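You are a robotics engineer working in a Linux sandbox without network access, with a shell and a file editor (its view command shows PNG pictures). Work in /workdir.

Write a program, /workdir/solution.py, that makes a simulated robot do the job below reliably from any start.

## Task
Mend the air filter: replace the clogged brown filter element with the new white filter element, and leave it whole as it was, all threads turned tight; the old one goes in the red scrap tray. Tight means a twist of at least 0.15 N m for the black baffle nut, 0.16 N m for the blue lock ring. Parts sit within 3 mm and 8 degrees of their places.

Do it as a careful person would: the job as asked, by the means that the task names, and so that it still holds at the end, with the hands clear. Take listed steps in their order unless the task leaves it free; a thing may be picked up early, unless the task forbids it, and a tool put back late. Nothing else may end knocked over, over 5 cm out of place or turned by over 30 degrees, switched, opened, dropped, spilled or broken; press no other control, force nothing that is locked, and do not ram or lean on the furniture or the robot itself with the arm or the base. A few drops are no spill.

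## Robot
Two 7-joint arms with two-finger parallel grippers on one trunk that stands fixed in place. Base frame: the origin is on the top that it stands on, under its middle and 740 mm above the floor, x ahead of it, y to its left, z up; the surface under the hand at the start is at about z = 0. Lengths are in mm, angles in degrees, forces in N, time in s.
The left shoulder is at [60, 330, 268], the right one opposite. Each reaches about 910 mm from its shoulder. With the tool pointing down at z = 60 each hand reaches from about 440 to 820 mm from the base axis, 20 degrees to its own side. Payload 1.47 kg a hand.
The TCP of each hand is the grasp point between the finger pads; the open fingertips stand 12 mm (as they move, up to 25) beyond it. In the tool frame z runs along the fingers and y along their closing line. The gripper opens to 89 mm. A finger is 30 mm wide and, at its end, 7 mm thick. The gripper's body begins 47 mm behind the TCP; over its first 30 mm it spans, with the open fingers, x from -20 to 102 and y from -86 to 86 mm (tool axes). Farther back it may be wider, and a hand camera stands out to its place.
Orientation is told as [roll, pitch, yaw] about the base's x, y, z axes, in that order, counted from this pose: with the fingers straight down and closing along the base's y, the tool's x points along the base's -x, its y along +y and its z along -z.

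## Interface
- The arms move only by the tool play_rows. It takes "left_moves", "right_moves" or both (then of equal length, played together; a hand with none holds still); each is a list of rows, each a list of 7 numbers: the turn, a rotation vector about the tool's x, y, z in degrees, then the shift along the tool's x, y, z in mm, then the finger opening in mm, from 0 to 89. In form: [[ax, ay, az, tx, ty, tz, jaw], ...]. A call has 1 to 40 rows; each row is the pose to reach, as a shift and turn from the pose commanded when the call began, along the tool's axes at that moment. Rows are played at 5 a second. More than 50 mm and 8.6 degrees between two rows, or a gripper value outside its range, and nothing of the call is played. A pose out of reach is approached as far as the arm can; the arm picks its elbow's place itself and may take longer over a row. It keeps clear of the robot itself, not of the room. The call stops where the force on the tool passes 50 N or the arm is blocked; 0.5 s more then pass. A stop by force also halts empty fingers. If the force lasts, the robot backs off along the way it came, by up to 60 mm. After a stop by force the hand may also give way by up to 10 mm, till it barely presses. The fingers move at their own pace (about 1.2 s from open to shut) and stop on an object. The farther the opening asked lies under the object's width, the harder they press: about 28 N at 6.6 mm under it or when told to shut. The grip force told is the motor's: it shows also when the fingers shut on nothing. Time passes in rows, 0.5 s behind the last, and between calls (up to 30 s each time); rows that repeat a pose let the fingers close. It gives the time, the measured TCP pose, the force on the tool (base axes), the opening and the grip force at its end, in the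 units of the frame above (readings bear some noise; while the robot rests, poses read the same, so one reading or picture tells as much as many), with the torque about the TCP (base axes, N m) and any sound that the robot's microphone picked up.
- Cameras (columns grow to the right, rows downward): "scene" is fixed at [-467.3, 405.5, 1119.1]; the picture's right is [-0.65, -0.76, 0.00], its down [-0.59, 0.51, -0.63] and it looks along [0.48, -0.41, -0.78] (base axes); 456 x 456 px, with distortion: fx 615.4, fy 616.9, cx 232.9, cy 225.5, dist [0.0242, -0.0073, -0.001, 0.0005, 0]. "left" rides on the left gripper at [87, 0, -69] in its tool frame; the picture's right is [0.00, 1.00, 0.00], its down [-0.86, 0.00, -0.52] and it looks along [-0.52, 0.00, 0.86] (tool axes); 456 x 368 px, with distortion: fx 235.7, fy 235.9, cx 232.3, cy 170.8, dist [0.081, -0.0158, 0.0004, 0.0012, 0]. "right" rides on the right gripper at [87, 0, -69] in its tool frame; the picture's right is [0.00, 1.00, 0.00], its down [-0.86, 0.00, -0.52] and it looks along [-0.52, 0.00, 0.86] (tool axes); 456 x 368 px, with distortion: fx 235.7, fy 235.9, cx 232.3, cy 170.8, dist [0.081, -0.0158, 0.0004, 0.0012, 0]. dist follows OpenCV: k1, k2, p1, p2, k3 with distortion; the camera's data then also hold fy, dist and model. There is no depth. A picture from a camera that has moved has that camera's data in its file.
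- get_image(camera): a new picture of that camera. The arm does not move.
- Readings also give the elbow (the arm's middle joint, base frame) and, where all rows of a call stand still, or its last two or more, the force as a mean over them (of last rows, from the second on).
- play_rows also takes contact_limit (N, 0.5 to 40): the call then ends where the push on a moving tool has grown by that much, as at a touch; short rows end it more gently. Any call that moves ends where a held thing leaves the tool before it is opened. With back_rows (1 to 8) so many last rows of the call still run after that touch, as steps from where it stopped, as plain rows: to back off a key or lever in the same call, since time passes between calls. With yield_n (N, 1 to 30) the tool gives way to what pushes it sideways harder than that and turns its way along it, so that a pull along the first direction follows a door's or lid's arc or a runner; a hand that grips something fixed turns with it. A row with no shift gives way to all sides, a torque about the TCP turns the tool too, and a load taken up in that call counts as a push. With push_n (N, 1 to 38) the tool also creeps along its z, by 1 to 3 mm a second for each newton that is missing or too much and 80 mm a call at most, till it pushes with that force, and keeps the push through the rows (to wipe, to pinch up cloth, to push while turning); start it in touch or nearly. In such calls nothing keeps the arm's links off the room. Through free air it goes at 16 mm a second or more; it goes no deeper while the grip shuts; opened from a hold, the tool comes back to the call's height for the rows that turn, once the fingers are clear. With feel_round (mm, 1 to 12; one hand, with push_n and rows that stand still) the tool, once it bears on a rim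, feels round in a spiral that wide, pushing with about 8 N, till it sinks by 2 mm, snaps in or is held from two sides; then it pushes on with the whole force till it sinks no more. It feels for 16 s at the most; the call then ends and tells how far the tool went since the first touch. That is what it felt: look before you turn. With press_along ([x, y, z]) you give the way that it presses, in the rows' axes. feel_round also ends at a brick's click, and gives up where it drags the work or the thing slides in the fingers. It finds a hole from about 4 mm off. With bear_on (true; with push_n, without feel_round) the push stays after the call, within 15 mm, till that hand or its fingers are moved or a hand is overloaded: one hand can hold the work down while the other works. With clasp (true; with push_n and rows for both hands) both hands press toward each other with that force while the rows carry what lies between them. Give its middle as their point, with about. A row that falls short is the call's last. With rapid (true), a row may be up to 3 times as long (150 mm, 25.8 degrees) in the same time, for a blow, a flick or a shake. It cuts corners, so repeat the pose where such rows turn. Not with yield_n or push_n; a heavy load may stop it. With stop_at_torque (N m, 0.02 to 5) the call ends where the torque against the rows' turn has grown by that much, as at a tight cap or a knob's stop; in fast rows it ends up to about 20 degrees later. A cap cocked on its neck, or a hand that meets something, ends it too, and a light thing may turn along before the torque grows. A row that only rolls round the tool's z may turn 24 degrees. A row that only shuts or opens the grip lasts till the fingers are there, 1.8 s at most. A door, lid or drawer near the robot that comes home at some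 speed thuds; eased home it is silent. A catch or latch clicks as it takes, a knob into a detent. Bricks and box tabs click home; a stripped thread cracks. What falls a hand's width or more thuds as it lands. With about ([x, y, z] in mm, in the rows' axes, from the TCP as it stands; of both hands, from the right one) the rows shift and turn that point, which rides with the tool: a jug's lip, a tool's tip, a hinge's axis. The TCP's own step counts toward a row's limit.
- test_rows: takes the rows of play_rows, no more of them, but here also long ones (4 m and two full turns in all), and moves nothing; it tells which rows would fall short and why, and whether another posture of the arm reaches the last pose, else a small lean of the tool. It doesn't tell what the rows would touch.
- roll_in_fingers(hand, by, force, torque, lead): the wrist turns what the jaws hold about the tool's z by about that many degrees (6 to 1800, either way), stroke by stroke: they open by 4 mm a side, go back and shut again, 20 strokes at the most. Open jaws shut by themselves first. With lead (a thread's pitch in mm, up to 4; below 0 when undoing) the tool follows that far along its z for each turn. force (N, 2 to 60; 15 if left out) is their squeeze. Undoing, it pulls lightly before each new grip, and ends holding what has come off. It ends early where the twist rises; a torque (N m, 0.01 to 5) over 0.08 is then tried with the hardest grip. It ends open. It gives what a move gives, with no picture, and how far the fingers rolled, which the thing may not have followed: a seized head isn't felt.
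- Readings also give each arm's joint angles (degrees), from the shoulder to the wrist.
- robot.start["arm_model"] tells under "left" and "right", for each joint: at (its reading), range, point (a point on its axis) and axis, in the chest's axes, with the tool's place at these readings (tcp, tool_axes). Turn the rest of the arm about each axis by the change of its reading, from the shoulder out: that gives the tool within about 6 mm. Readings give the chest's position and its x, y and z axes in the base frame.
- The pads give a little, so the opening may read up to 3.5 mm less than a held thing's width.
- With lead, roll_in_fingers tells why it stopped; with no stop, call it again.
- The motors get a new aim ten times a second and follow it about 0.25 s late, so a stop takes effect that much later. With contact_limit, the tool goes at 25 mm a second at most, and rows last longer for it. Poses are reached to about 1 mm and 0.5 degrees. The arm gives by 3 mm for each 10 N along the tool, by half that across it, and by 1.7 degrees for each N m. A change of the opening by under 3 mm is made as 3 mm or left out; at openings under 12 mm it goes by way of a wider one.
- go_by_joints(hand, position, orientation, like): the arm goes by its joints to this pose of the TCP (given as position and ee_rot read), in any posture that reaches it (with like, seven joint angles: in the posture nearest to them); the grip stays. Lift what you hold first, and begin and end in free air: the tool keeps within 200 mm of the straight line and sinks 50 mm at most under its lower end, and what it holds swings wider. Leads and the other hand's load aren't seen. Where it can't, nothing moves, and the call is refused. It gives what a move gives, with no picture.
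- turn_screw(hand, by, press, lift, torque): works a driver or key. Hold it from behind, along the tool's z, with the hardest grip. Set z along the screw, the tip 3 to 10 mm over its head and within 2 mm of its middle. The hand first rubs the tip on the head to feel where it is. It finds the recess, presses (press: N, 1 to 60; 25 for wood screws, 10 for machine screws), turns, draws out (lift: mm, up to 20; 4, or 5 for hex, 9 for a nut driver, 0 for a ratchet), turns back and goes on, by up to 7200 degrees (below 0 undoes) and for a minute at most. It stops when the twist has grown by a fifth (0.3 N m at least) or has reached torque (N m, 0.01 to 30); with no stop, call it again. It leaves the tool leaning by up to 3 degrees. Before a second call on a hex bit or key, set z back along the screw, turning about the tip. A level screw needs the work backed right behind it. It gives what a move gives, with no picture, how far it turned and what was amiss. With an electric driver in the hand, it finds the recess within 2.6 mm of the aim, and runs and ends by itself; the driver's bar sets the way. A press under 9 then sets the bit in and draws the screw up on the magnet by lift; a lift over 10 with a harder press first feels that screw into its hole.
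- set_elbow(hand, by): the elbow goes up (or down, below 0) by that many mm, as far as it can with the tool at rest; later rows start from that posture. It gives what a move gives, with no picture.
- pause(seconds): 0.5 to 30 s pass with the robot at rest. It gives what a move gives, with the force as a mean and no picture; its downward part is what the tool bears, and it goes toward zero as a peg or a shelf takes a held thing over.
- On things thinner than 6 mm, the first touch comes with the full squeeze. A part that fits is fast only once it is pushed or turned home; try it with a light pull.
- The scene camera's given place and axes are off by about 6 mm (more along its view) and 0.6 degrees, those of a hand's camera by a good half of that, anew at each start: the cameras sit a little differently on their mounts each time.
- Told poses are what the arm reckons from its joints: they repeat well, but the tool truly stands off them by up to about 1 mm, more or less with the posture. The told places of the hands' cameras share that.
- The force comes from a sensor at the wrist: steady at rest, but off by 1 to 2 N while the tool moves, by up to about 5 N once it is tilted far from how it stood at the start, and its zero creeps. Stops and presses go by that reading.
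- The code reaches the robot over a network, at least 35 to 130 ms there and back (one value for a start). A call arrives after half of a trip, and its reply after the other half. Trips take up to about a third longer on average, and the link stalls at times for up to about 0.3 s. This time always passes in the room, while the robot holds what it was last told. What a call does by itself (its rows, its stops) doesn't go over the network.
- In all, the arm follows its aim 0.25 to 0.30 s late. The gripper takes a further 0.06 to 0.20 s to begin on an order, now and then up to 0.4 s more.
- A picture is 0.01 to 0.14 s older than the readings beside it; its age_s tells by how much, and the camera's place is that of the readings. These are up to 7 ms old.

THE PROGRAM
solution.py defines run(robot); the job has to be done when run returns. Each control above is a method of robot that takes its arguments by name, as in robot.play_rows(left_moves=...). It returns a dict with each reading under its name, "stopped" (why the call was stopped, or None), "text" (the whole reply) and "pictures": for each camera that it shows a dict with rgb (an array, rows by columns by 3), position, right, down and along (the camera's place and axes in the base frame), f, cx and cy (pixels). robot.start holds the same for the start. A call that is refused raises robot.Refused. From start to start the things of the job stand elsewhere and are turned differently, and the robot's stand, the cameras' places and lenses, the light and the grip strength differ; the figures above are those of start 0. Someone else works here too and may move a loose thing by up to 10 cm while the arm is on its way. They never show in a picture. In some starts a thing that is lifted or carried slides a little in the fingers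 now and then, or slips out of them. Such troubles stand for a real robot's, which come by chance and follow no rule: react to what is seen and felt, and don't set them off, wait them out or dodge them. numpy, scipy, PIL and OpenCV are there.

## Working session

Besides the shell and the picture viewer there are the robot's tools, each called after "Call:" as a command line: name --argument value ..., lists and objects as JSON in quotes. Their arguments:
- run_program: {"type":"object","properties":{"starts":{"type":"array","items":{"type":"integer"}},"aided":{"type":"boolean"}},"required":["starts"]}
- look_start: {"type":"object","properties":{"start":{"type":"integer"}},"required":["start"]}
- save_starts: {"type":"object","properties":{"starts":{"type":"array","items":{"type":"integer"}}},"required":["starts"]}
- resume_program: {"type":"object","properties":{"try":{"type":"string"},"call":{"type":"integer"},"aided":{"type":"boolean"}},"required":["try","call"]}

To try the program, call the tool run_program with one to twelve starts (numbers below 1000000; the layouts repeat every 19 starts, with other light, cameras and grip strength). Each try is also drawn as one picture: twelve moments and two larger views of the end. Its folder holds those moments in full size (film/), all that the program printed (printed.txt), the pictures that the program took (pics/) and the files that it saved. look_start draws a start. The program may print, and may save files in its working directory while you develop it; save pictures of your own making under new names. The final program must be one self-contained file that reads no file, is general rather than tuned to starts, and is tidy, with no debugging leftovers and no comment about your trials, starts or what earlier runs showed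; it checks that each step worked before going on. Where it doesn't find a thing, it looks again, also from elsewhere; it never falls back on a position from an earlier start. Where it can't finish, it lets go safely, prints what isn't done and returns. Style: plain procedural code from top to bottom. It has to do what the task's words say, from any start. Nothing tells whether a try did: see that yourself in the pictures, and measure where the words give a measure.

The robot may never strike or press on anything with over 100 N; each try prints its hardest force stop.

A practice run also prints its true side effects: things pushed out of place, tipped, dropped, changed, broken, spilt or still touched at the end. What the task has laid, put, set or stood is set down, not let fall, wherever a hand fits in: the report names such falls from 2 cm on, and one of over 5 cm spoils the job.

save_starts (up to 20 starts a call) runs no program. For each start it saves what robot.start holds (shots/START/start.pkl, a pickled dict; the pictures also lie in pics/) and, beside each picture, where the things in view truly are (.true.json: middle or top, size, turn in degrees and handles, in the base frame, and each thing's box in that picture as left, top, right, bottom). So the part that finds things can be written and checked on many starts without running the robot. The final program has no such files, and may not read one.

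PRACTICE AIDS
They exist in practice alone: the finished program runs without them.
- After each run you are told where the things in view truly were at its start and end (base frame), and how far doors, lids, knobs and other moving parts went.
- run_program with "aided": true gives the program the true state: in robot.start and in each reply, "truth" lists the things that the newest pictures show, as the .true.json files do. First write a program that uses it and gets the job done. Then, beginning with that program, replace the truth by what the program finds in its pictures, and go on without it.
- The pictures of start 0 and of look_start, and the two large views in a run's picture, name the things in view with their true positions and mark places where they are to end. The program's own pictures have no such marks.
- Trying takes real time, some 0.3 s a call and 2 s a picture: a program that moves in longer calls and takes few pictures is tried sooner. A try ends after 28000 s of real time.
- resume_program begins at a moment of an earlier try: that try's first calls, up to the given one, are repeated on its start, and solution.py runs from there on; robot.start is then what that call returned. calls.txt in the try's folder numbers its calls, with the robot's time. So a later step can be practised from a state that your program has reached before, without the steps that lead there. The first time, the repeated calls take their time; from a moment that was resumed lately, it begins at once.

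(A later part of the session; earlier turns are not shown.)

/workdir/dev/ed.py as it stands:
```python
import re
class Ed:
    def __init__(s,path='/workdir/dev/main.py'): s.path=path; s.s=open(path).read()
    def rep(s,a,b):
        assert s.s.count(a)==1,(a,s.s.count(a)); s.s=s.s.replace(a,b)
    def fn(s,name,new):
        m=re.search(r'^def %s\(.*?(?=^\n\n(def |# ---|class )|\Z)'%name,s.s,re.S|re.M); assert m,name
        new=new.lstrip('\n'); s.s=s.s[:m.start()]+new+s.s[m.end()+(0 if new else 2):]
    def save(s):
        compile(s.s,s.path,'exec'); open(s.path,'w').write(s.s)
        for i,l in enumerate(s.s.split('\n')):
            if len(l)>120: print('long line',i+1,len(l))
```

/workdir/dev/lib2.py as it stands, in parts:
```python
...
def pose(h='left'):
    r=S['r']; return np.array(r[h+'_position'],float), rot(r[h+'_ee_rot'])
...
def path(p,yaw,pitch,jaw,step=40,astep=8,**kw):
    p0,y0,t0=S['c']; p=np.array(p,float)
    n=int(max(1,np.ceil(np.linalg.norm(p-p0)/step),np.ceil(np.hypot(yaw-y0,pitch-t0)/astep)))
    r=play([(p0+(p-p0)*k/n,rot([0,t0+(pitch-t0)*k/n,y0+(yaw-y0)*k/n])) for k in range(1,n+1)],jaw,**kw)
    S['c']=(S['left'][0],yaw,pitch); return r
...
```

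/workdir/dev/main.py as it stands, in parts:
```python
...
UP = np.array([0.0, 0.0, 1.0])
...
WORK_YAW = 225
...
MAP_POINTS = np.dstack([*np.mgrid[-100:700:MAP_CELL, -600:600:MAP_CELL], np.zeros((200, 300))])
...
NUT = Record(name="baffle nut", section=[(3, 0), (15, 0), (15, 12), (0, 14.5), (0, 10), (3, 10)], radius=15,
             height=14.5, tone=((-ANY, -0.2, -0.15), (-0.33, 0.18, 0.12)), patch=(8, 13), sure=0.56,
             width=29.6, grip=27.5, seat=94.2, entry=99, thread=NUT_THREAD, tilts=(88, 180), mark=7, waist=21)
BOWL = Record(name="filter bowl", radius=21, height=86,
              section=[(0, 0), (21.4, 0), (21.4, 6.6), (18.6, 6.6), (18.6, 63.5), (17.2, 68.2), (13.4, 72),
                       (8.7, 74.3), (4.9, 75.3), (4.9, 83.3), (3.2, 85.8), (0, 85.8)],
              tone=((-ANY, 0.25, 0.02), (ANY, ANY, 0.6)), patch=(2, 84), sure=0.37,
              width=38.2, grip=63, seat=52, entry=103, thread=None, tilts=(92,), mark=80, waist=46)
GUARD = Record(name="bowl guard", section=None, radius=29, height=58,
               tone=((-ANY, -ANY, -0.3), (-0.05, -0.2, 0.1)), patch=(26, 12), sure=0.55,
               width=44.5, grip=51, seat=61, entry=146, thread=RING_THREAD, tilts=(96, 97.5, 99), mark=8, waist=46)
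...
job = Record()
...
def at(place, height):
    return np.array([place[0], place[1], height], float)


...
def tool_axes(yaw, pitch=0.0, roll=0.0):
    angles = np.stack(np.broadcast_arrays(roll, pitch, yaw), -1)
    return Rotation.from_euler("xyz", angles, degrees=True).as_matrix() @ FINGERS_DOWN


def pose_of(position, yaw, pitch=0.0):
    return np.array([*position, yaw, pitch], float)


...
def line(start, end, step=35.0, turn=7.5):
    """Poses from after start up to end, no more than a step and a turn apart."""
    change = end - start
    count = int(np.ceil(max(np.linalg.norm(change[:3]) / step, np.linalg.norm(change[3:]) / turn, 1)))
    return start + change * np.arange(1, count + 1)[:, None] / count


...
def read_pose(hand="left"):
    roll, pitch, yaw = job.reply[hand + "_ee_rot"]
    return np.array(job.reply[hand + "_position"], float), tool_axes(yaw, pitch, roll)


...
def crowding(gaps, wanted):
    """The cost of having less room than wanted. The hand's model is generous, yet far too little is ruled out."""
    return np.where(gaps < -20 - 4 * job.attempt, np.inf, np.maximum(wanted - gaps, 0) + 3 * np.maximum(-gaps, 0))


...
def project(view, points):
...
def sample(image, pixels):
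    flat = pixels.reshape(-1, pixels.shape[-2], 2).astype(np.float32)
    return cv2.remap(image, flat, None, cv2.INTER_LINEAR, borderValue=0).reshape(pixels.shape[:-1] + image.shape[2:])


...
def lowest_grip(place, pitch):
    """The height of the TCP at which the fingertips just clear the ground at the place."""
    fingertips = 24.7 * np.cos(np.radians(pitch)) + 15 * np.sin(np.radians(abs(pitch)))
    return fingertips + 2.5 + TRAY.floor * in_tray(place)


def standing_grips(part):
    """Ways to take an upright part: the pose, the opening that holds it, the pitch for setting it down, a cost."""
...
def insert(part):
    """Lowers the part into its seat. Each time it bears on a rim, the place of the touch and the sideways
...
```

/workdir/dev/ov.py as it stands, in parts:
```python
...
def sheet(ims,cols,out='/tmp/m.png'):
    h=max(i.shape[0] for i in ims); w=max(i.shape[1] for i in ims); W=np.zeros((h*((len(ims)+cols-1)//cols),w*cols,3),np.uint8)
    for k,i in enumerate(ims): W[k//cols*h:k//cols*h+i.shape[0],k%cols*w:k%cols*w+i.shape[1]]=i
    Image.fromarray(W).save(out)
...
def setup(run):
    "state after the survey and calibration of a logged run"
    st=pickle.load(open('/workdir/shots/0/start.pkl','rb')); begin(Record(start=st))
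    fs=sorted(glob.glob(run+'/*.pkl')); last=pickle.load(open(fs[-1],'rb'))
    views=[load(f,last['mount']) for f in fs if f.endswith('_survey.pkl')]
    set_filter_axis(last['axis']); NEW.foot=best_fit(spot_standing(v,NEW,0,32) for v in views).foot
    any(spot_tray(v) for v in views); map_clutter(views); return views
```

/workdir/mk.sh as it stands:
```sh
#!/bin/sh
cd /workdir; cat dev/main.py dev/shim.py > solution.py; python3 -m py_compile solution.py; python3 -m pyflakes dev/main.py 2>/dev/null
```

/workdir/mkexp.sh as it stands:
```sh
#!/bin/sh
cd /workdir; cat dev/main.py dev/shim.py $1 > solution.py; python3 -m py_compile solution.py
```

```bash
cd /workdir && cat > /tmp/ed2.py <<'EOF'
import sys; sys.path.insert(0,'/workdir/dev')
from ed import Ed
e=Ed()
e.fn("standing_grips",'''def standing_grips(part):
    """Ways to take an upright part: the pose, the opening that holds it, the pitch for setting it down, a cost.
    Taken at the yaw at which it was set down, a part goes back on the filter turned as it was before."""
    grips = []
    for yaw in range(0, 285, 15):
        for pitch in (0, -15) if part is NUT else (0, -15, -25):
            place = part.foot + (part.grip - 12) * UP - 12 * tool_axes(yaw, pitch)[:, 2]
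            cost = (0.1 if part in (BOWL, GUARD) else 0.02) * abs(yaw - part.yaw) + (0.5 + (part is NUT)) * abs(pitch)
            grips.append(Record(pose=pose_of(at(place, max(place[2], lowest_grip(part.foot, pitch))), yaw, pitch),
                                width=part.width, pitch=pitch, cost=cost))
    return grips
''')
e.rep("yaws = (WORK_YAW, 250, 275, 200, 180, 50, 20)","yaws = (WORK_YAW, 240, 255, 270, 210, 195, 180, 45, 15)")
e.rep("""    part.axis = UP if held.upright else read_pose()[1] @ held.axis
""","""    part.axis, part.yaw = UP if held.upright else read_pose()[1] @ held.axis, job.pose[3]
""")
e.rep("vars(part).update(foot=None, axis=UP, last_place=None, home=None)","vars(part).update(foot=None, axis=UP, yaw=WORK_YAW, last_place=None, home=None)")
e.save()
EOF
python3 /tmp/ed2.py; awk 'length>120' dev/main.py; grep -n "part in (\|part not in (" dev/main.py
```

```text
712:    for part in (GUARD, BOWL, NUT, OLD):
873:            cost = (0.1 if part in (BOWL, GUARD) else 0.02) * abs(yaw - part.yaw) + (0.5 + (part is NUT)) * abs(pitch)
887:        if not -60 < yaw < 300 or by_ends and part not in (OLD, NEW):
```

```bash
cd /workdir && ./mkexp.sh dev/e4.py
```

```text
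(no output)
```

Call:
run_program --starts '[5,7,8,11,12,13,14,15]' --aided true

```text
start 5: the program ran to its end; ended at 1342 s after 733 calls; force stops 0; side effects: none; picture: runs/044_start5/film.png
truly, at the start (base frame, mm): new white filter element middle [102.0, -40.0, 18.0], turned -137.0 degrees; clear filter bowl middle [140.0, -170.0, 95.0], turned -90.0 degrees; grey bowl guard middle [140.0, -170.0, 90.0], turned -90.0 degrees; black baffle nut middle [140.0, -170.0, 95.0], turned -90.0 degrees; blue lock ring middle [140.0, -170.0, 61.0], turned -90.0 degrees; clogged brown filter element middle [140.0, -170.0, 70.0], turned -90.0 degrees; scrap top [288.0, -123.0, 4.0], turned 88.0 degrees; leaflet middle [479.0, -188.0, 133.0], turned -95.0 degrees; red scrap tray middle [288.0, -123.0, 18.0], turned 88.0 degrees
truly, at the end (base frame, mm): new white filter element middle [140.0, -169.0, 70.0], turned -63.0 degrees; clear filter bowl middle [139.0, -170.0, 95.0], turned -170.0 degrees; grey bowl guard middle [140.0, -170.0, 90.0], turned -84.0 degrees; black baffle nut middle [140.0, -170.0, 95.0], turned 103.0 degrees; blue lock ring middle [140.0, -170.0, 61.0], turned -96.0 degrees; clogged brown filter element middle [290.0, -124.0, 22.0], turned -91.0 degrees; scrap top [290.0, -125.0, 4.0], turned 88.0 degrees; red scrap tray middle [290.0, -125.0, 18.0], turned 88.0 degrees; leaflet middle [479.0, -188.0, 133.0], turned -95.0 degrees
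slip bowl guard [ 140. -169.  224.]
Trouble: the bowl guard slipped out of the fingers.
Trouble: the bowl guard did not come off.
slip baffle nut [203. -96. 141.]
Trouble: the baffle nut slipped out of the fingers.
Trouble: the baffle nut slipped out of the fingers.
The baffle nut is tight at 0.28 N m.
slip filter bowl [238. -52. 208.]
Trouble: the filter bowl slipped out of the fingers.
The lock ring is tight at 0.57 N m.
The filter is mended.

start 7: the program ran to its end; ended at 1127 s after 755 calls; force stops 1, the hardest at 59 N; side effects: af element on the floor; picture: runs/044_start7/film.png
truly, at the start (base frame, mm): new white filter element middle [174.0, -289.0, 18.0], turned -33.0 degrees; clear filter bowl middle [140.0, -170.0, 95.0], turned -90.0 degrees; grey bowl guard middle [140.0, -170.0, 90.0], turned -90.0 degrees; black baffle nut middle [140.0, -170.0, 95.0], turned -90.0 degrees; blue lock ring middle [140.0, -170.0, 61.0], turned -90.0 degrees; scrap top [212.0, 109.0, 4.0], turned -132.0 degrees; leaflet middle [396.0, -236.0, 133.0], turned -90.0 degrees; red scrap tray middle [212.0, 109.0, 18.0], turned -132.0 degrees
truly, at the end (base frame, mm): clear filter bowl middle [365.0, 79.0, 43.0], turned -82.0 degrees; grey bowl guard middle [230.0, -55.0, 29.0], turned -75.0 degrees; blue lock ring middle [231.0, -56.0, 8.0], turned -26.0 degrees; clogged brown filter element middle [214.0, 108.0, 22.0], turned -116.0 degrees; scrap top [212.0, 109.0, 4.0], turned -132.0 degrees; leaflet middle [396.0, -236.0, 133.0], turned -90.0 degrees; red scrap tray middle [212.0, 109.0, 18.0], turned -132.0 degrees
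slip filter bowl [ 140. -170.  208.]
Trouble: the filter bowl slipped out of the fingers.
slip baffle nut [ 140. -170.  141.]
Trouble: the baffle nut slipped out of the fingers.
Trouble: the baffle nut did not come off.
slip clogged element [176. -36. 194.]
Trouble: the clogged element slipped out of the fingers.
slip new element [ 176. -286.  164.]
Trouble: the new element slipped out of the fingers.
Trouble: I cannot find the new element.
Trouble: I cannot find the new element.
Trouble: the arm was stopped (stopped (left hand): the force on the tool passed its limit at 59 N (the readings are from after the stop); the commanded pose is now the measured one).
Trouble: I cannot find the new element.
Trouble: I cannot find the new element.
Trouble: I cannot find the new element.
Not done: fit the new element; screw the baffle nut on tight; fit the bowl; fit the bowl guard and screw the lock ring on tight.

start 8: the program ran to its end; ended at 829 s after 598 calls; force stops 0; side effects: none; picture: runs/044_start8/film.png
truly, at the start (base frame, mm): new white filter element middle [137.0, -54.0, 18.0], turned -65.0 degrees; clear filter bowl middle [140.0, -220.0, 95.0], turned -90.0 degrees; grey bowl guard middle [140.0, -220.0, 90.0], turned -90.0 degrees; black baffle nut middle [140.0, -220.0, 95.0], turned -90.0 degrees; blue lock ring middle [140.0, -220.0, 61.0], turned -90.0 degrees; scrap top [244.0, 218.0, 4.0], turned -134.0 degrees; leaflet middle [392.0, -267.0, 133.0], turned -79.0 degrees
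truly, at the end (base frame, mm): new white filter element middle [137.0, -54.0, 18.0], turned -65.0 degrees; clear filter bowl middle [141.0, -220.0, 95.0], turned -89.0 degrees; grey bowl guard middle [133.0, -220.0, 135.0], turned -86.0 degrees; black baffle nut middle [140.0, -220.0, 95.0], turned -90.0 degrees; blue lock ring middle [140.0, -220.0, 107.0], turned -41.0 degrees; clogged brown filter element middle [140.0, -220.0, 70.0], turned -90.0 degrees; scrap top [244.0, 218.0, 4.0], turned -134.0 degrees; leaflet middle [392.0, -267.0, 133.0], turned -79.0 degrees; red scrap tray middle [244.0, 218.0, 18.0], turned -134.0 degrees
slip bowl guard [ 140. -220.  224.]
Trouble: the bowl guard slipped out of the fingers.
Trouble: I cannot find the bowl guard.
Trouble: I cannot find the bowl guard.
Trouble: I cannot find the bowl guard.
Trouble: I cannot find the bowl guard.
Trouble: I cannot find the bowl guard.
Trouble: I cannot find the bowl guard.
Not done: take off the bowl guard with the lock ring; take off the bowl; unscrew the baffle nut; take off the baffle nut; put the clogged element in the tray; fit the new element; screw the baffle nut on tight; fit the bowl; fit the bowl guard and screw the lock ring on tight.

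start 11: the program ran to its end; ended at 1421 s after 816 calls; force stops 0; side effects: none; picture: runs/044_start11/film.png
truly, at the start (base frame, mm): new white filter element middle [374.0, 116.0, 18.0], turned 0.0 degrees; clear filter bowl middle [190.0, -170.0, 95.0], turned -90.0 degrees; grey bowl guard middle [190.0, -170.0, 90.0], turned -90.0 degrees; black baffle nut middle [190.0, -170.0, 95.0], turned -90.0 degrees; blue lock ring middle [190.0, -170.0, 61.0], turned -90.0 degrees; clogged brown filter element middle [190.0, -170.0, 70.0], turned -90.0 degrees; scrap top [156.0, 73.0, 4.0], turned 47.0 degrees; leaflet middle [499.0, -178.0, 133.0], turned -97.0 degrees; red scrap tray middle [156.0, 73.0, 18.0], turned 47.0 degrees
truly, at the end (base frame, mm): new white filter element middle [190.0, -171.0, 70.0], turned 0.0 degrees; clear filter bowl middle [190.0, -170.0, 95.0], turned -30.0 degrees; grey bowl guard middle [190.0, -171.0, 90.0], turned -102.0 degrees; black baffle nut middle [190.0, -170.0, 95.0], turned 118.0 degrees; blue lock ring middle [190.0, -170.0, 61.0], turned -106.0 degrees; clogged brown filter element middle [157.0, 74.0, 22.0], turned -91.0 degrees; scrap top [156.0, 73.0, 4.0], turned 47.0 degrees; red scrap tray middle [156.0, 73.0, 18.0], turned 47.0 degrees; leaflet middle [499.0, -178.0, 133.0], turned -97.0 degrees
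slip bowl guard [ 189. -170.  224.]
Trouble: the bowl guard slipped out of the fingers.
Trouble: the bowl guard did not come off.
slip filter bowl [ 189. -170.  208.]
Trouble: the filter bowl slipped out of the fingers.
The baffle nut is tight at 0.28 N m.
slip filter bowl [290.   5. 208.]
Trouble: the filter bowl slipped out of the fingers.
The lock ring is tight at 0.43 N m.
The filter is mended.

start 12: the program ran to its end; ended at 1287 s after 658 calls; force stops 0; side effects: none; picture: runs/044_start12/film.png
truly, at the start (base frame, mm): new white filter element middle [177.0, -54.0, 18.0], turned -115.0 degrees; clear filter bowl middle [190.0, -170.0, 95.0], turned -90.0 degrees; grey bowl guard middle [190.0, -170.0, 90.0], turned -90.0 degrees; black baffle nut middle [190.0, -170.0, 95.0], turned -90.0 degrees; blue lock ring middle [190.0, -170.0, 61.0], turned -90.0 degrees; scrap top [427.0, 127.0, 4.0], turned -132.0 degrees; leaflet middle [496.0, -306.0, 133.0], turned -73.0 degrees; red scrap tray middle [427.0, 127.0, 18.0], turned -132.0 degrees
truly, at the end (base frame, mm): new white filter element middle [190.0, -170.0, 70.0], turned -160.0 degrees; clear filter bowl middle [190.0, -170.0, 95.0], turned -151.0 degrees; grey bowl guard middle [191.0, -170.0, 90.0], turned -112.0 degrees; black baffle nut middle [190.0, -170.0, 95.0], turned 11.0 degrees; blue lock ring middle [190.0, -170.0, 61.0], turned -71.0 degrees; clogged brown filter element middle [427.0, 127.0, 16.0], turned 90.0 degrees; scrap top [427.0, 127.0, 4.0], turned -132.0 degrees; leaflet middle [496.0, -306.0, 133.0], turned -73.0 degrees
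slip clogged element [248. -97. 179.]
Trouble: the clogged element slipped out of the fingers.
The baffle nut is tight at 0.29 N m.
slip filter bowl [226. -61. 208.]
Trouble: the filter bowl slipped out of the fingers.
slip bowl guard [306. -40. 224.]
Trouble: the bowl guard slipped out of the fingers.
The lock ring is tight at 0.38 N m.
The filter is mended.

start 13: the program ran to its end; ended at 1464 s after 793 calls; force stops 0; side effects: none; picture: runs/044_start13/film.png
truly, at the start (base frame, mm): new white filter element middle [264.0, -67.0, 18.0], turned 43.0 degrees; clear filter bowl middle [190.0, -170.0, 95.0], turned -90.0 degrees; grey bowl guard middle [190.0, -170.0, 90.0], turned -90.0 degrees; black baffle nut middle [190.0, -170.0, 95.0], turned -90.0 degrees; blue lock ring middle [190.0, -170.0, 61.0], turned -90.0 degrees; scrap top [195.0, 94.0, 4.0], turned -11.0 degrees; leaflet middle [453.0, -212.0, 133.0], turned -100.0 degrees; red scrap tray middle [195.0, 94.0, 18.0], turned -11.0 degrees
truly, at the end (base frame, mm): new white filter element middle [190.0, -171.0, 70.0], turned 43.0 degrees; clear filter bowl middle [190.0, -170.0, 95.0], turned -180.0 degrees; grey bowl guard middle [190.0, -171.0, 90.0], turned -108.0 degrees; black baffle nut middle [190.0, -170.0, 95.0], turned 99.0 degrees; blue lock ring middle [190.0, -170.0, 61.0], turned -117.0 degrees; clogged brown filter element middle [196.0, 94.0, 22.0], turned -122.0 degrees; scrap top [195.0, 94.0, 4.0], turned -11.0 degrees; leaflet middle [453.0, -212.0, 133.0], turned -100.0 degrees; red scrap tray middle [195.0, 94.0, 18.0], turned -11.0 degrees
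slip bowl guard [ 190. -170.  224.]
Trouble: the bowl guard slipped out of the fingers.
Trouble: the bowl guard did not come off.
slip filter bowl [ 190. -170.  208.]
Trouble: the filter bowl slipped out of the fingers.
slip clogged element [ 190. -170.  164.]
Trouble: the clogged element slipped out of the fingers.
slip baffle nut [170. -55. 141.]
Trouble: the baffle nut slipped out of the fingers.
The baffle nut is tight at 0.36 N m.
slip filter bowl [431. 148. 208.]
Trouble: the filter bowl slipped out of the fingers.
slip bowl guard [351.  80. 224.]
Trouble: the bowl guard slipped out of the fingers.
The lock ring is tight at 0.30 N m.
The filter is mended.

start 14: the program ran to its end; ended at 1276 s after 682 calls; force stops 0; side effects: none; picture: runs/044_start14/film.png
truly, at the start (base frame, mm): new white filter element middle [268.0, -11.0, 18.0], turned 74.0 degrees; clear filter bowl middle [140.0, -170.0, 95.0], turned -90.0 degrees; grey bowl guard middle [140.0, -170.0, 90.0], turned -90.0 degrees; black baffle nut middle [140.0, -170.0, 95.0], turned -90.0 degrees; blue lock ring middle [140.0, -170.0, 61.0], turned -90.0 degrees; clogged brown filter element middle [140.0, -170.0, 70.0], turned -90.0 degrees; scrap top [335.0, 234.0, 4.0], turned -101.0 degrees; leaflet middle [410.0, -290.0, 133.0], turned -70.0 degrees; red scrap tray middle [335.0, 234.0, 18.0], turned -101.0 degrees
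truly, at the end (base frame, mm): new white filter element middle [139.0, -170.0, 70.0], turned -117.0 degrees; clear filter bowl middle [140.0, -170.0, 95.0], turned -57.0 degrees; grey bowl guard middle [140.0, -171.0, 90.0], turned -83.0 degrees; black baffle nut middle [140.0, -170.0, 95.0], turned 9.0 degrees; blue lock ring middle [140.0, -170.0, 61.0], turned -42.0 degrees; clogged brown filter element middle [336.0, 235.0, 22.0], turned -90.0 degrees; leaflet middle [410.0, -290.0, 133.0], turned -70.0 degrees
slip bowl guard [190. -85. 224.]
Trouble: the bowl guard slipped out of the fingers.
slip new element [204. -91. 164.]
Trouble: the new element slipped out of the fingers.
The baffle nut is tight at 0.33 N m.
slip filter bowl [140.  50. 208.]
Trouble: the filter bowl slipped out of the fingers.
The lock ring is tight at 0.41 N m.
The filter is mended.

start 15: the program ran to its end; ended at 638 s after 447 calls; force stops 0; side effects: none; picture: runs/044_start15/film.png
truly, at the start (base frame, mm): new white filter element middle [269.0, 11.0, 18.0], turned 89.0 degrees; clear filter bowl middle [190.0, -220.0, 95.0], turned -90.0 degrees; grey bowl guard middle [190.0, -220.0, 90.0], turned -90.0 degrees; black baffle nut middle [190.0, -220.0, 95.0], turned -90.0 degrees; blue lock ring middle [190.0, -220.0, 61.0], turned -90.0 degrees; clogged brown filter element middle [190.0, -220.0, 70.0], turned -90.0 degrees; scrap top [411.0, 148.0, 4.0], turned -120.0 degrees; leaflet middle [486.0, -172.0, 133.0], turned -92.0 degrees; red scrap tray middle [411.0, 148.0, 18.0], turned -120.0 degrees
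truly, at the end (base frame, mm): new white filter element middle [269.0, 11.0, 18.0], turned 89.0 degrees; clear filter bowl middle [191.0, -220.0, 95.0], turned -90.0 degrees; grey bowl guard middle [187.0, -214.0, 133.0], turned -90.0 degrees; black baffle nut middle [190.0, -220.0, 95.0], turned -90.0 degrees; blue lock ring middle [191.0, -220.0, 105.0], turned -40.0 degrees; clogged brown filter element middle [190.0, -220.0, 70.0], turned -90.0 degrees; leaflet middle [486.0, -172.0, 133.0], turned -92.0 degrees; red scrap tray middle [411.0, 148.0, 18.0], turned -120.0 degrees
slip bowl guard [ 190. -220.  224.]
Trouble: the bowl guard slipped out of the fingers.
Trouble: I cannot find the bowl guard.
Trouble: I cannot find the bowl guard.
Trouble: I cannot find the bowl guard.
Trouble: I cannot find the bowl guard.
Trouble: I cannot find the bowl guard.
Trouble: I cannot find the bowl guard.
Not done: take off the bowl guard with the lock ring; take off the bowl; unscrew the baffle nut; take off the baffle nut; put the clogged element in the tray; fit the new element; screw the baffle nut on tight; fit the bowl; fit the bowl guard and screw the lock ring on tight.
```

```bash
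cd /workdir && n=$(grep -n "passed its limit" runs/044_start7/log.txt | head -1 | cut -d: -f1); sed -n "$((n-12)),+16p" runs/044_start7/log.txt | sed 's/  */ /g' | cut -c1-230; ls runs/044_start8/*.pkl | sed -n '11,16p'; grep -h TRUTH runs/044_start8/log.txt | tail -1 | cut -c1-250;  grep -h TRUTH runs/044_start15/log.txt | tail -1 | cut -c1-250; sed -n 1,40p dev/ov.py
```

```text
 > best_rest (view70) new element [..]
 < best_rest new element {foot=[525.84 480.49 12.25] axis=[ 0.68 -0.73 0. ] merit=6.60 score=0.45} TRUTH [[-220.0, 89.0, -728.0], 90, [-744.0, -713.0]]
 > travel [493.08 512.29 154.5 45. 0. ]
 #514 go_b 0 t 835.2 [240.7, 99.9, 380.3] [-0.1, 29.9, -0.1] F [-0.4, 0.1, 0.1] T [0.0, -0.07, 0.01] w 88.4 0.0 E [18.0, 328.0, 562.9] 
 #515 go_b 0 t 836.3 [240.7, 99.8, 323.8] [0.1, 22.5, 11.4] F [-0.7, 0.0, 0.3] T [0.01, -0.13, 0.03] w 88.4 0.1 E [-35.8, 321.9, 550.1] 
 #516 go_b 0 t 838.1 [240.0, 99.4, 267.3] [-0.1, 15.2, 22.5] F [-0.4, -0.1, 0.3] T [0.03, -0.08, 0.01] w 88.4 0.1 E [-73.0, 331.0, 533.9] 
 #517 go_b 0 t 839.5 [239.8, 99.8, 154.4] [0.2, 0.1, 45.0] F [-0.4, -0.2, 0.3] T [0.03, -0.06, 0.01] w 88.4 0.0 E [-79.3, 343.2, 531.0] 
 #518 go_b 0 t 840.6 [303.4, 203.3, 154.6] [0.0, 0.4, 45.0] F [-0.5, -0.2, 0.4] T [0.05, -0.09, 0.01] w 88.4 0.1 E [-75.1, 333.9, 533.1] 
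 #519 go_b 0 t 841.7 [366.7, 306.1, 154.4] [-0.1, 0.2, 44.9] F [-0.4, 0.2, 0.5] T [-0.02, -0.08, 0.01] w 88.4 0.1 E [-25.0, 327.9, 553.1] 
 #520 go_b 0 t 843.5 [429.6, 409.0, 154.3] [-0.1, 0.0, 45.2] F [-0.5, -0.1, 0.4] T [0.01, -0.09, 0.0] w 88.4 0.0 E [50.0, 335.0, 564.9] 
 #521 go_b 0 t 844.5 [461.0, 460.3, 154.8] [-0.1, 0.1, 45.3] F [-0.7, 0.0, 0.9] T [0.02, -0.12, 0.01] w 88.4 0.2 E [91.2, 343.8, 564.1] 
 #522 go_b 0 t 846.6 [477.1, 485.6, 154.3] [0.1, -0.3, 45.3] F [-0.9, -2.9, -0.6] T [0.17, -0.16, 0.16] w 87.9 0.0 E [111.9, 349.1, 559.9] 
 #523 go_b 0 t 848.2 [489.7, 490.6, 146.6] [1.9, -3.4, 47.0] F [-0.4, -0.1, 0.1] T [0.0, -0.03, 0.0] w 88.4 0.0 E [125.9, 338.2, 558.1] stops so far: 1, the hardest at 59 N / stopped (left hand): the force on the tool passed its l
 ! travel the arm was stopped (stopped (left hand): the force on the tool passed its limit at 59 N (the readings are from after the stop); the commanded pose is now the measured one)
 ! locate the arm was stopped (stopped (left hand): the force on the tool passed its limit at 59 N (the readings are from after the stop); the commanded pose is now the measured one)
 ! hover_over the arm was stopped (stopped (left hand): the force on the tool passed its limit at 59 N (the readings are from after the stop); the commanded pose is now the measured one)
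 ! pick_up the arm was stopped (stopped (left hand): the force on the tool passed its limit at 59 N (the readings are from after the stop); the commanded pose is now the measured one)
runs/044_start8/011_locate.pkl
runs/044_start8/012_locate.pkl
runs/044_start8/013_locate.pkl
runs/044_start8/014_locate.pkl
runs/044_start8/015_locate.pkl
runs/044_start8/016_locate.pkl
          < best_rest bowl guard {foot=None axis=[0. 0. 1.] score=0.00 merit=-inf} TRUTH [[133.0, -220.0, 135.0], 16, [100.0, 170.0]]
          < best_rest bowl guard {foot=[ 200.45 -303.43    0.  ] axis=[0. 0. 1.] merit=-32.11 score=0.18} TRUTH [[187.0, -214.0, 133.0], 17, [96.0, 171.0]]
import sys,pickle,glob,numpy as np,cv2
sys.path.insert(0,'/workdir/dev')
from PIL import Image
import main
from main import *
np.set_printoptions(precision=2,suppress=True,linewidth=200)
RING_THREAD.undone=0; TRAY.middle=None
def load(f,mount=None):
    d=pickle.load(open(sorted(glob.glob(f))[0],'rb')); v=mount_view(make_view(d['pic']),d.get('mount',np.zeros(6)) if mount is None else mount); v.raw=d['pic']['rgb']; v.truth=d['truth']; v.r=d['r']; v.d=d
    job.reply=d['r']; v.position,v.tool=read_pose(); return v
def tr(v,name):
    for t in v.truth or []:
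        if name in t['name']: return t
def overlay(v,pts,sc=4,half=60,centre=None):
    px=project(v,pts); c=(px.mean(0) if centre is None else np.array(centre)).astype(int)
    im=Image.fromarray(v.raw).crop((c[0]-half,c[1]-half,c[0]+half,c[1]+half)).point(lambda x:int(255*(x/255)**0.7)).resize((2*half*sc,2*half*sc),Image.BICUBIC)
    a=np.array(im)
    for p in (px-c+half+.5)*sc-.5: cv2.circle(a,tuple(int(round(x)) for x in p),1,(255,0,0),-1)
    return a
def sheet(ims,cols,out='/tmp/m.png'):
    h=max(i.shape[0] for i in ims); w=max(i.shape[1] for i in ims); W=np.zeros((h*((len(ims)+cols-1)//cols),w*cols,3),np.uint8)
    for k,i in enumerate(ims): W[k//cols*h:k//cols*h+i.shape[0],k%cols*w:k%cols*w+i.shape[1]]=i
    Image.fromarray(W).save(out)
BYNAME={p.name:p for p in PARTS}; BYNAME['bowl guard with the lock ring']=GUARD
KEY={'bowl guard with the lock ring':'guard',GUARD.name:'guard',BOWL.name:'clear',NUT.name:'nut',OLD.name:'brown',NEW.name:'white'}

def setup(run):
    "state after the survey and calibration of a logged run"
    st=pickle.load(open('/workdir/shots/0/start.pkl','rb')); begin(Record(start=st))
    fs=sorted(glob.glob(run+'/*.pkl')); last=pickle.load(open(fs[-1],'rb'))
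    views=[load(f,last['mount']) for f in fs if f.endswith('_survey.pkl')]
    set_filter_axis(last['axis']); NEW.foot=best_fit(spot_standing(v,NEW,0,32) for v in views).foot
    any(spot_tray(v) for v in views); map_clutter(views); return views
```

```bash
cd /workdir && sed -i 's/gaps < -20 - 4 \* job.attempt/gaps < -20/' dev/main.py && cat > dev/t22.py <<'EOF'
from ov import *
ims=[]
for run in sys.argv[1:]:
    setup('/workdir/runs/'+run)
    r=job.room; im=np.dstack([np.clip(128+r,0,255)*(r>0), 255*job.ground*(r>0)*0.6+0*r, 120*(r<=0)]).astype(np.uint8)
    im=cv2.resize(np.ascontiguousarray(im[::-1,::-1]),None,fx=1.5,fy=1.5,interpolation=cv2.INTER_NEAREST)
    for y in (470,330,0,-330): u=int((600-y)/4*1.5); cv2.line(im,(u,0),(u,400),(255,255,255),1)
    for x in (600,500): u=int((700-x)/4*1.5); cv2.line(im,(0,u),(500,u),(255,255,255),1)
    ims.append(im)
sheet(ims,3)
EOF
cd dev && python3 t22.py 044_start7 043_start50 043_start52 043_start53 043_start54 043_start57 043_start58 043_start59 043_start60
```

```text
(no output)
```

View /tmp/m.png

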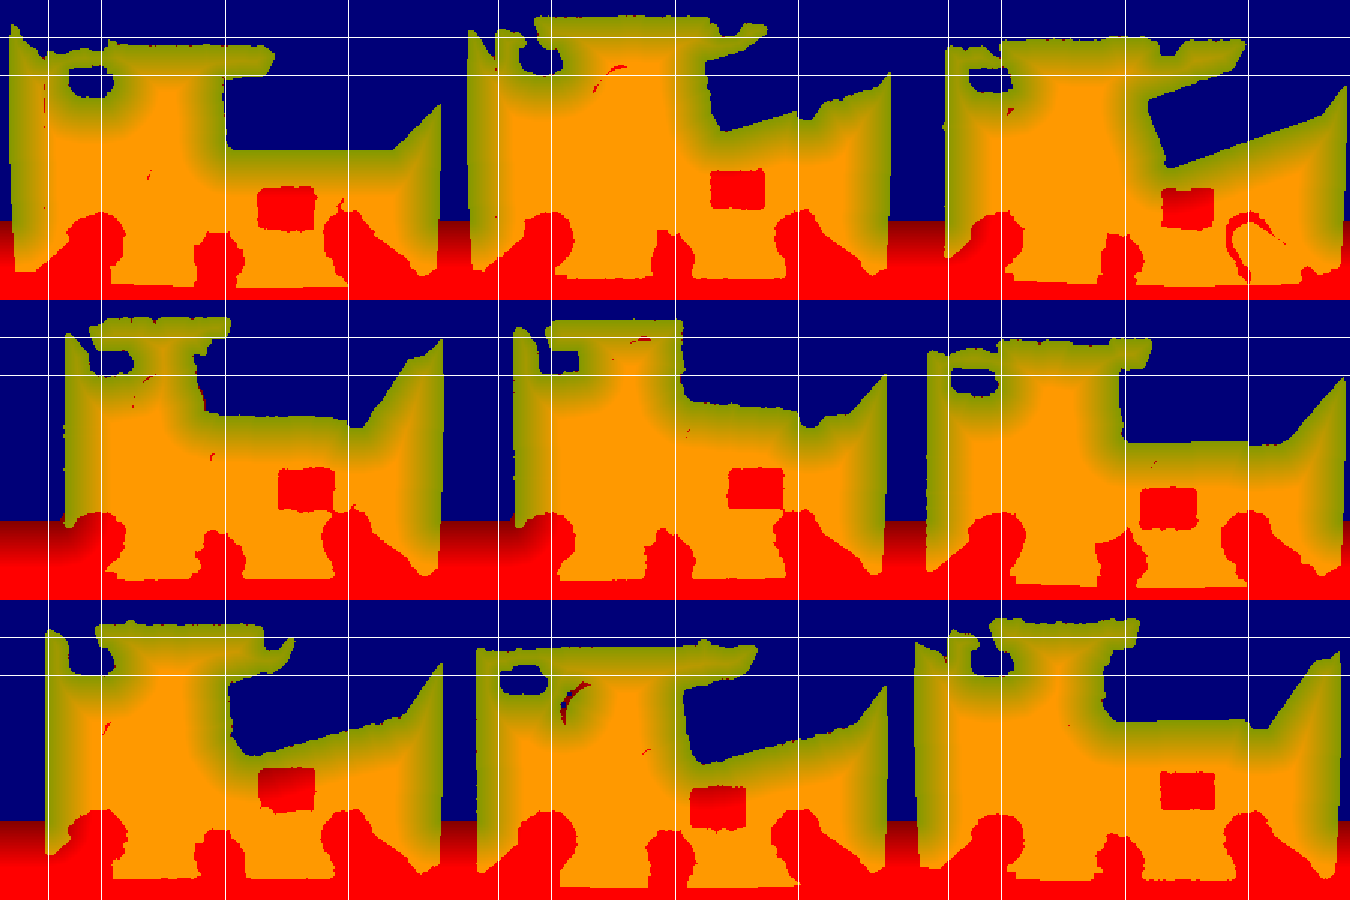

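```bash
cd /workdir && cat > /tmp/ed3.py <<'EOF'
import sys; sys.path.insert(0,'/workdir/dev')
from ed import Ed
e=Ed()
e.rep("""    free = np.any([sample(view.bare, project(view, MAP_POINTS)) > 0.5 for view in views], 0)
""","""    free = np.any([sample(view.bare, project(view, MAP_POINTS)) > 0.5 for view in views], 0)
    free &= MAP_POINTS[..., 1] < LEFT_LIMIT
""")
e.rep("LEFT_SHOULDER = (60, 330)\n","LEFT_SHOULDER = (60, 330)\nLEFT_LIMIT = 465\n")
e.save()
EOF
python3 /tmp/ed3.py; ./mk.sh; cat > dev/sum.py <<'EOF'
import sys,glob,re
for d in sorted(glob.glob(f'/workdir/runs/{sys.argv[1]}_start*'),key=lambda s:int(s.split('start')[-1])):
    L=open(d+'/log.txt').read()
    ins=[len(re.findall(r'< seen_slide',b)) for b in re.findall(r'> insert (?:.*\n)*? *< insert',L)]
    el=[float(x) for x in re.findall(r" E \[[-\d.]+, ([-\d.]+),",L)]
    F=max(sum(float(x)**2 for x in m.split(','))**.5 for m in re.findall(r" F \[([^\]]*)\]",L))
    sl=[float(x) for x in re.findall(r'< seen_slide [a-z ]+? ([-\d.]+) TRUTH',L)]
    print(d.split('/')[-1],'pics/insert',ins,'elbow',max(el),'F %.0f'%F,'slide',max(sl or [0]),'locate',L.count('> locate'),'trouble',len(re.findall(r'^! ',L,re.M)),'noway',L.count('! travel'))
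EOF
python3 dev/sum.py 043
```

```text
043_start50 pics/insert [3, 3, 3, 3] elbow 340.9 F 6 slide 0.55 locate 0 trouble 0 noway 0
043_start51 pics/insert [3, 3, 3, 3] elbow 348.0 F 6 slide 0.45 locate 0 trouble 0 noway 0
043_start52 pics/insert [3, 3, 3, 3] elbow 359.7 F 5 slide 0.55 locate 1 trouble 0 noway 0
043_start53 pics/insert [3, 3, 4, 3] elbow 343.3 F 4 slide 1.05 locate 0 trouble 0 noway 0
043_start54 pics/insert [3, 3, 3, 3] elbow 345.0 F 7 slide 1.08 locate 0 trouble 0 noway 0
043_start55 pics/insert [3, 3, 3, 3] elbow 335.1 F 7 slide 0.75 locate 1 trouble 0 noway 0
043_start56 pics/insert [3, 3, 3, 3] elbow 342.0 F 6 slide 0.43 locate 0 trouble 0 noway 0
043_start57 pics/insert [3, 3, 3, 3] elbow 364.0 F 6 slide 0.74 locate 0 trouble 0 noway 0
043_start58 pics/insert [3, 3, 3, 3] elbow 342.0 F 6 slide 0.88 locate 1 trouble 0 noway 0
043_start59 pics/insert [3, 3, 3, 3] elbow 364.2 F 5 slide 0.7 locate 0 trouble 0 noway 0
043_start60 pics/insert [3, 3, 3, 3] elbow 340.2 F 5 slide 0.68 locate 0 trouble 0 noway 0
043_start61 pics/insert [3, 3, 3, 3] elbow 361.9 F 6 slide 1.08 locate 0 trouble 0 noway 0
```

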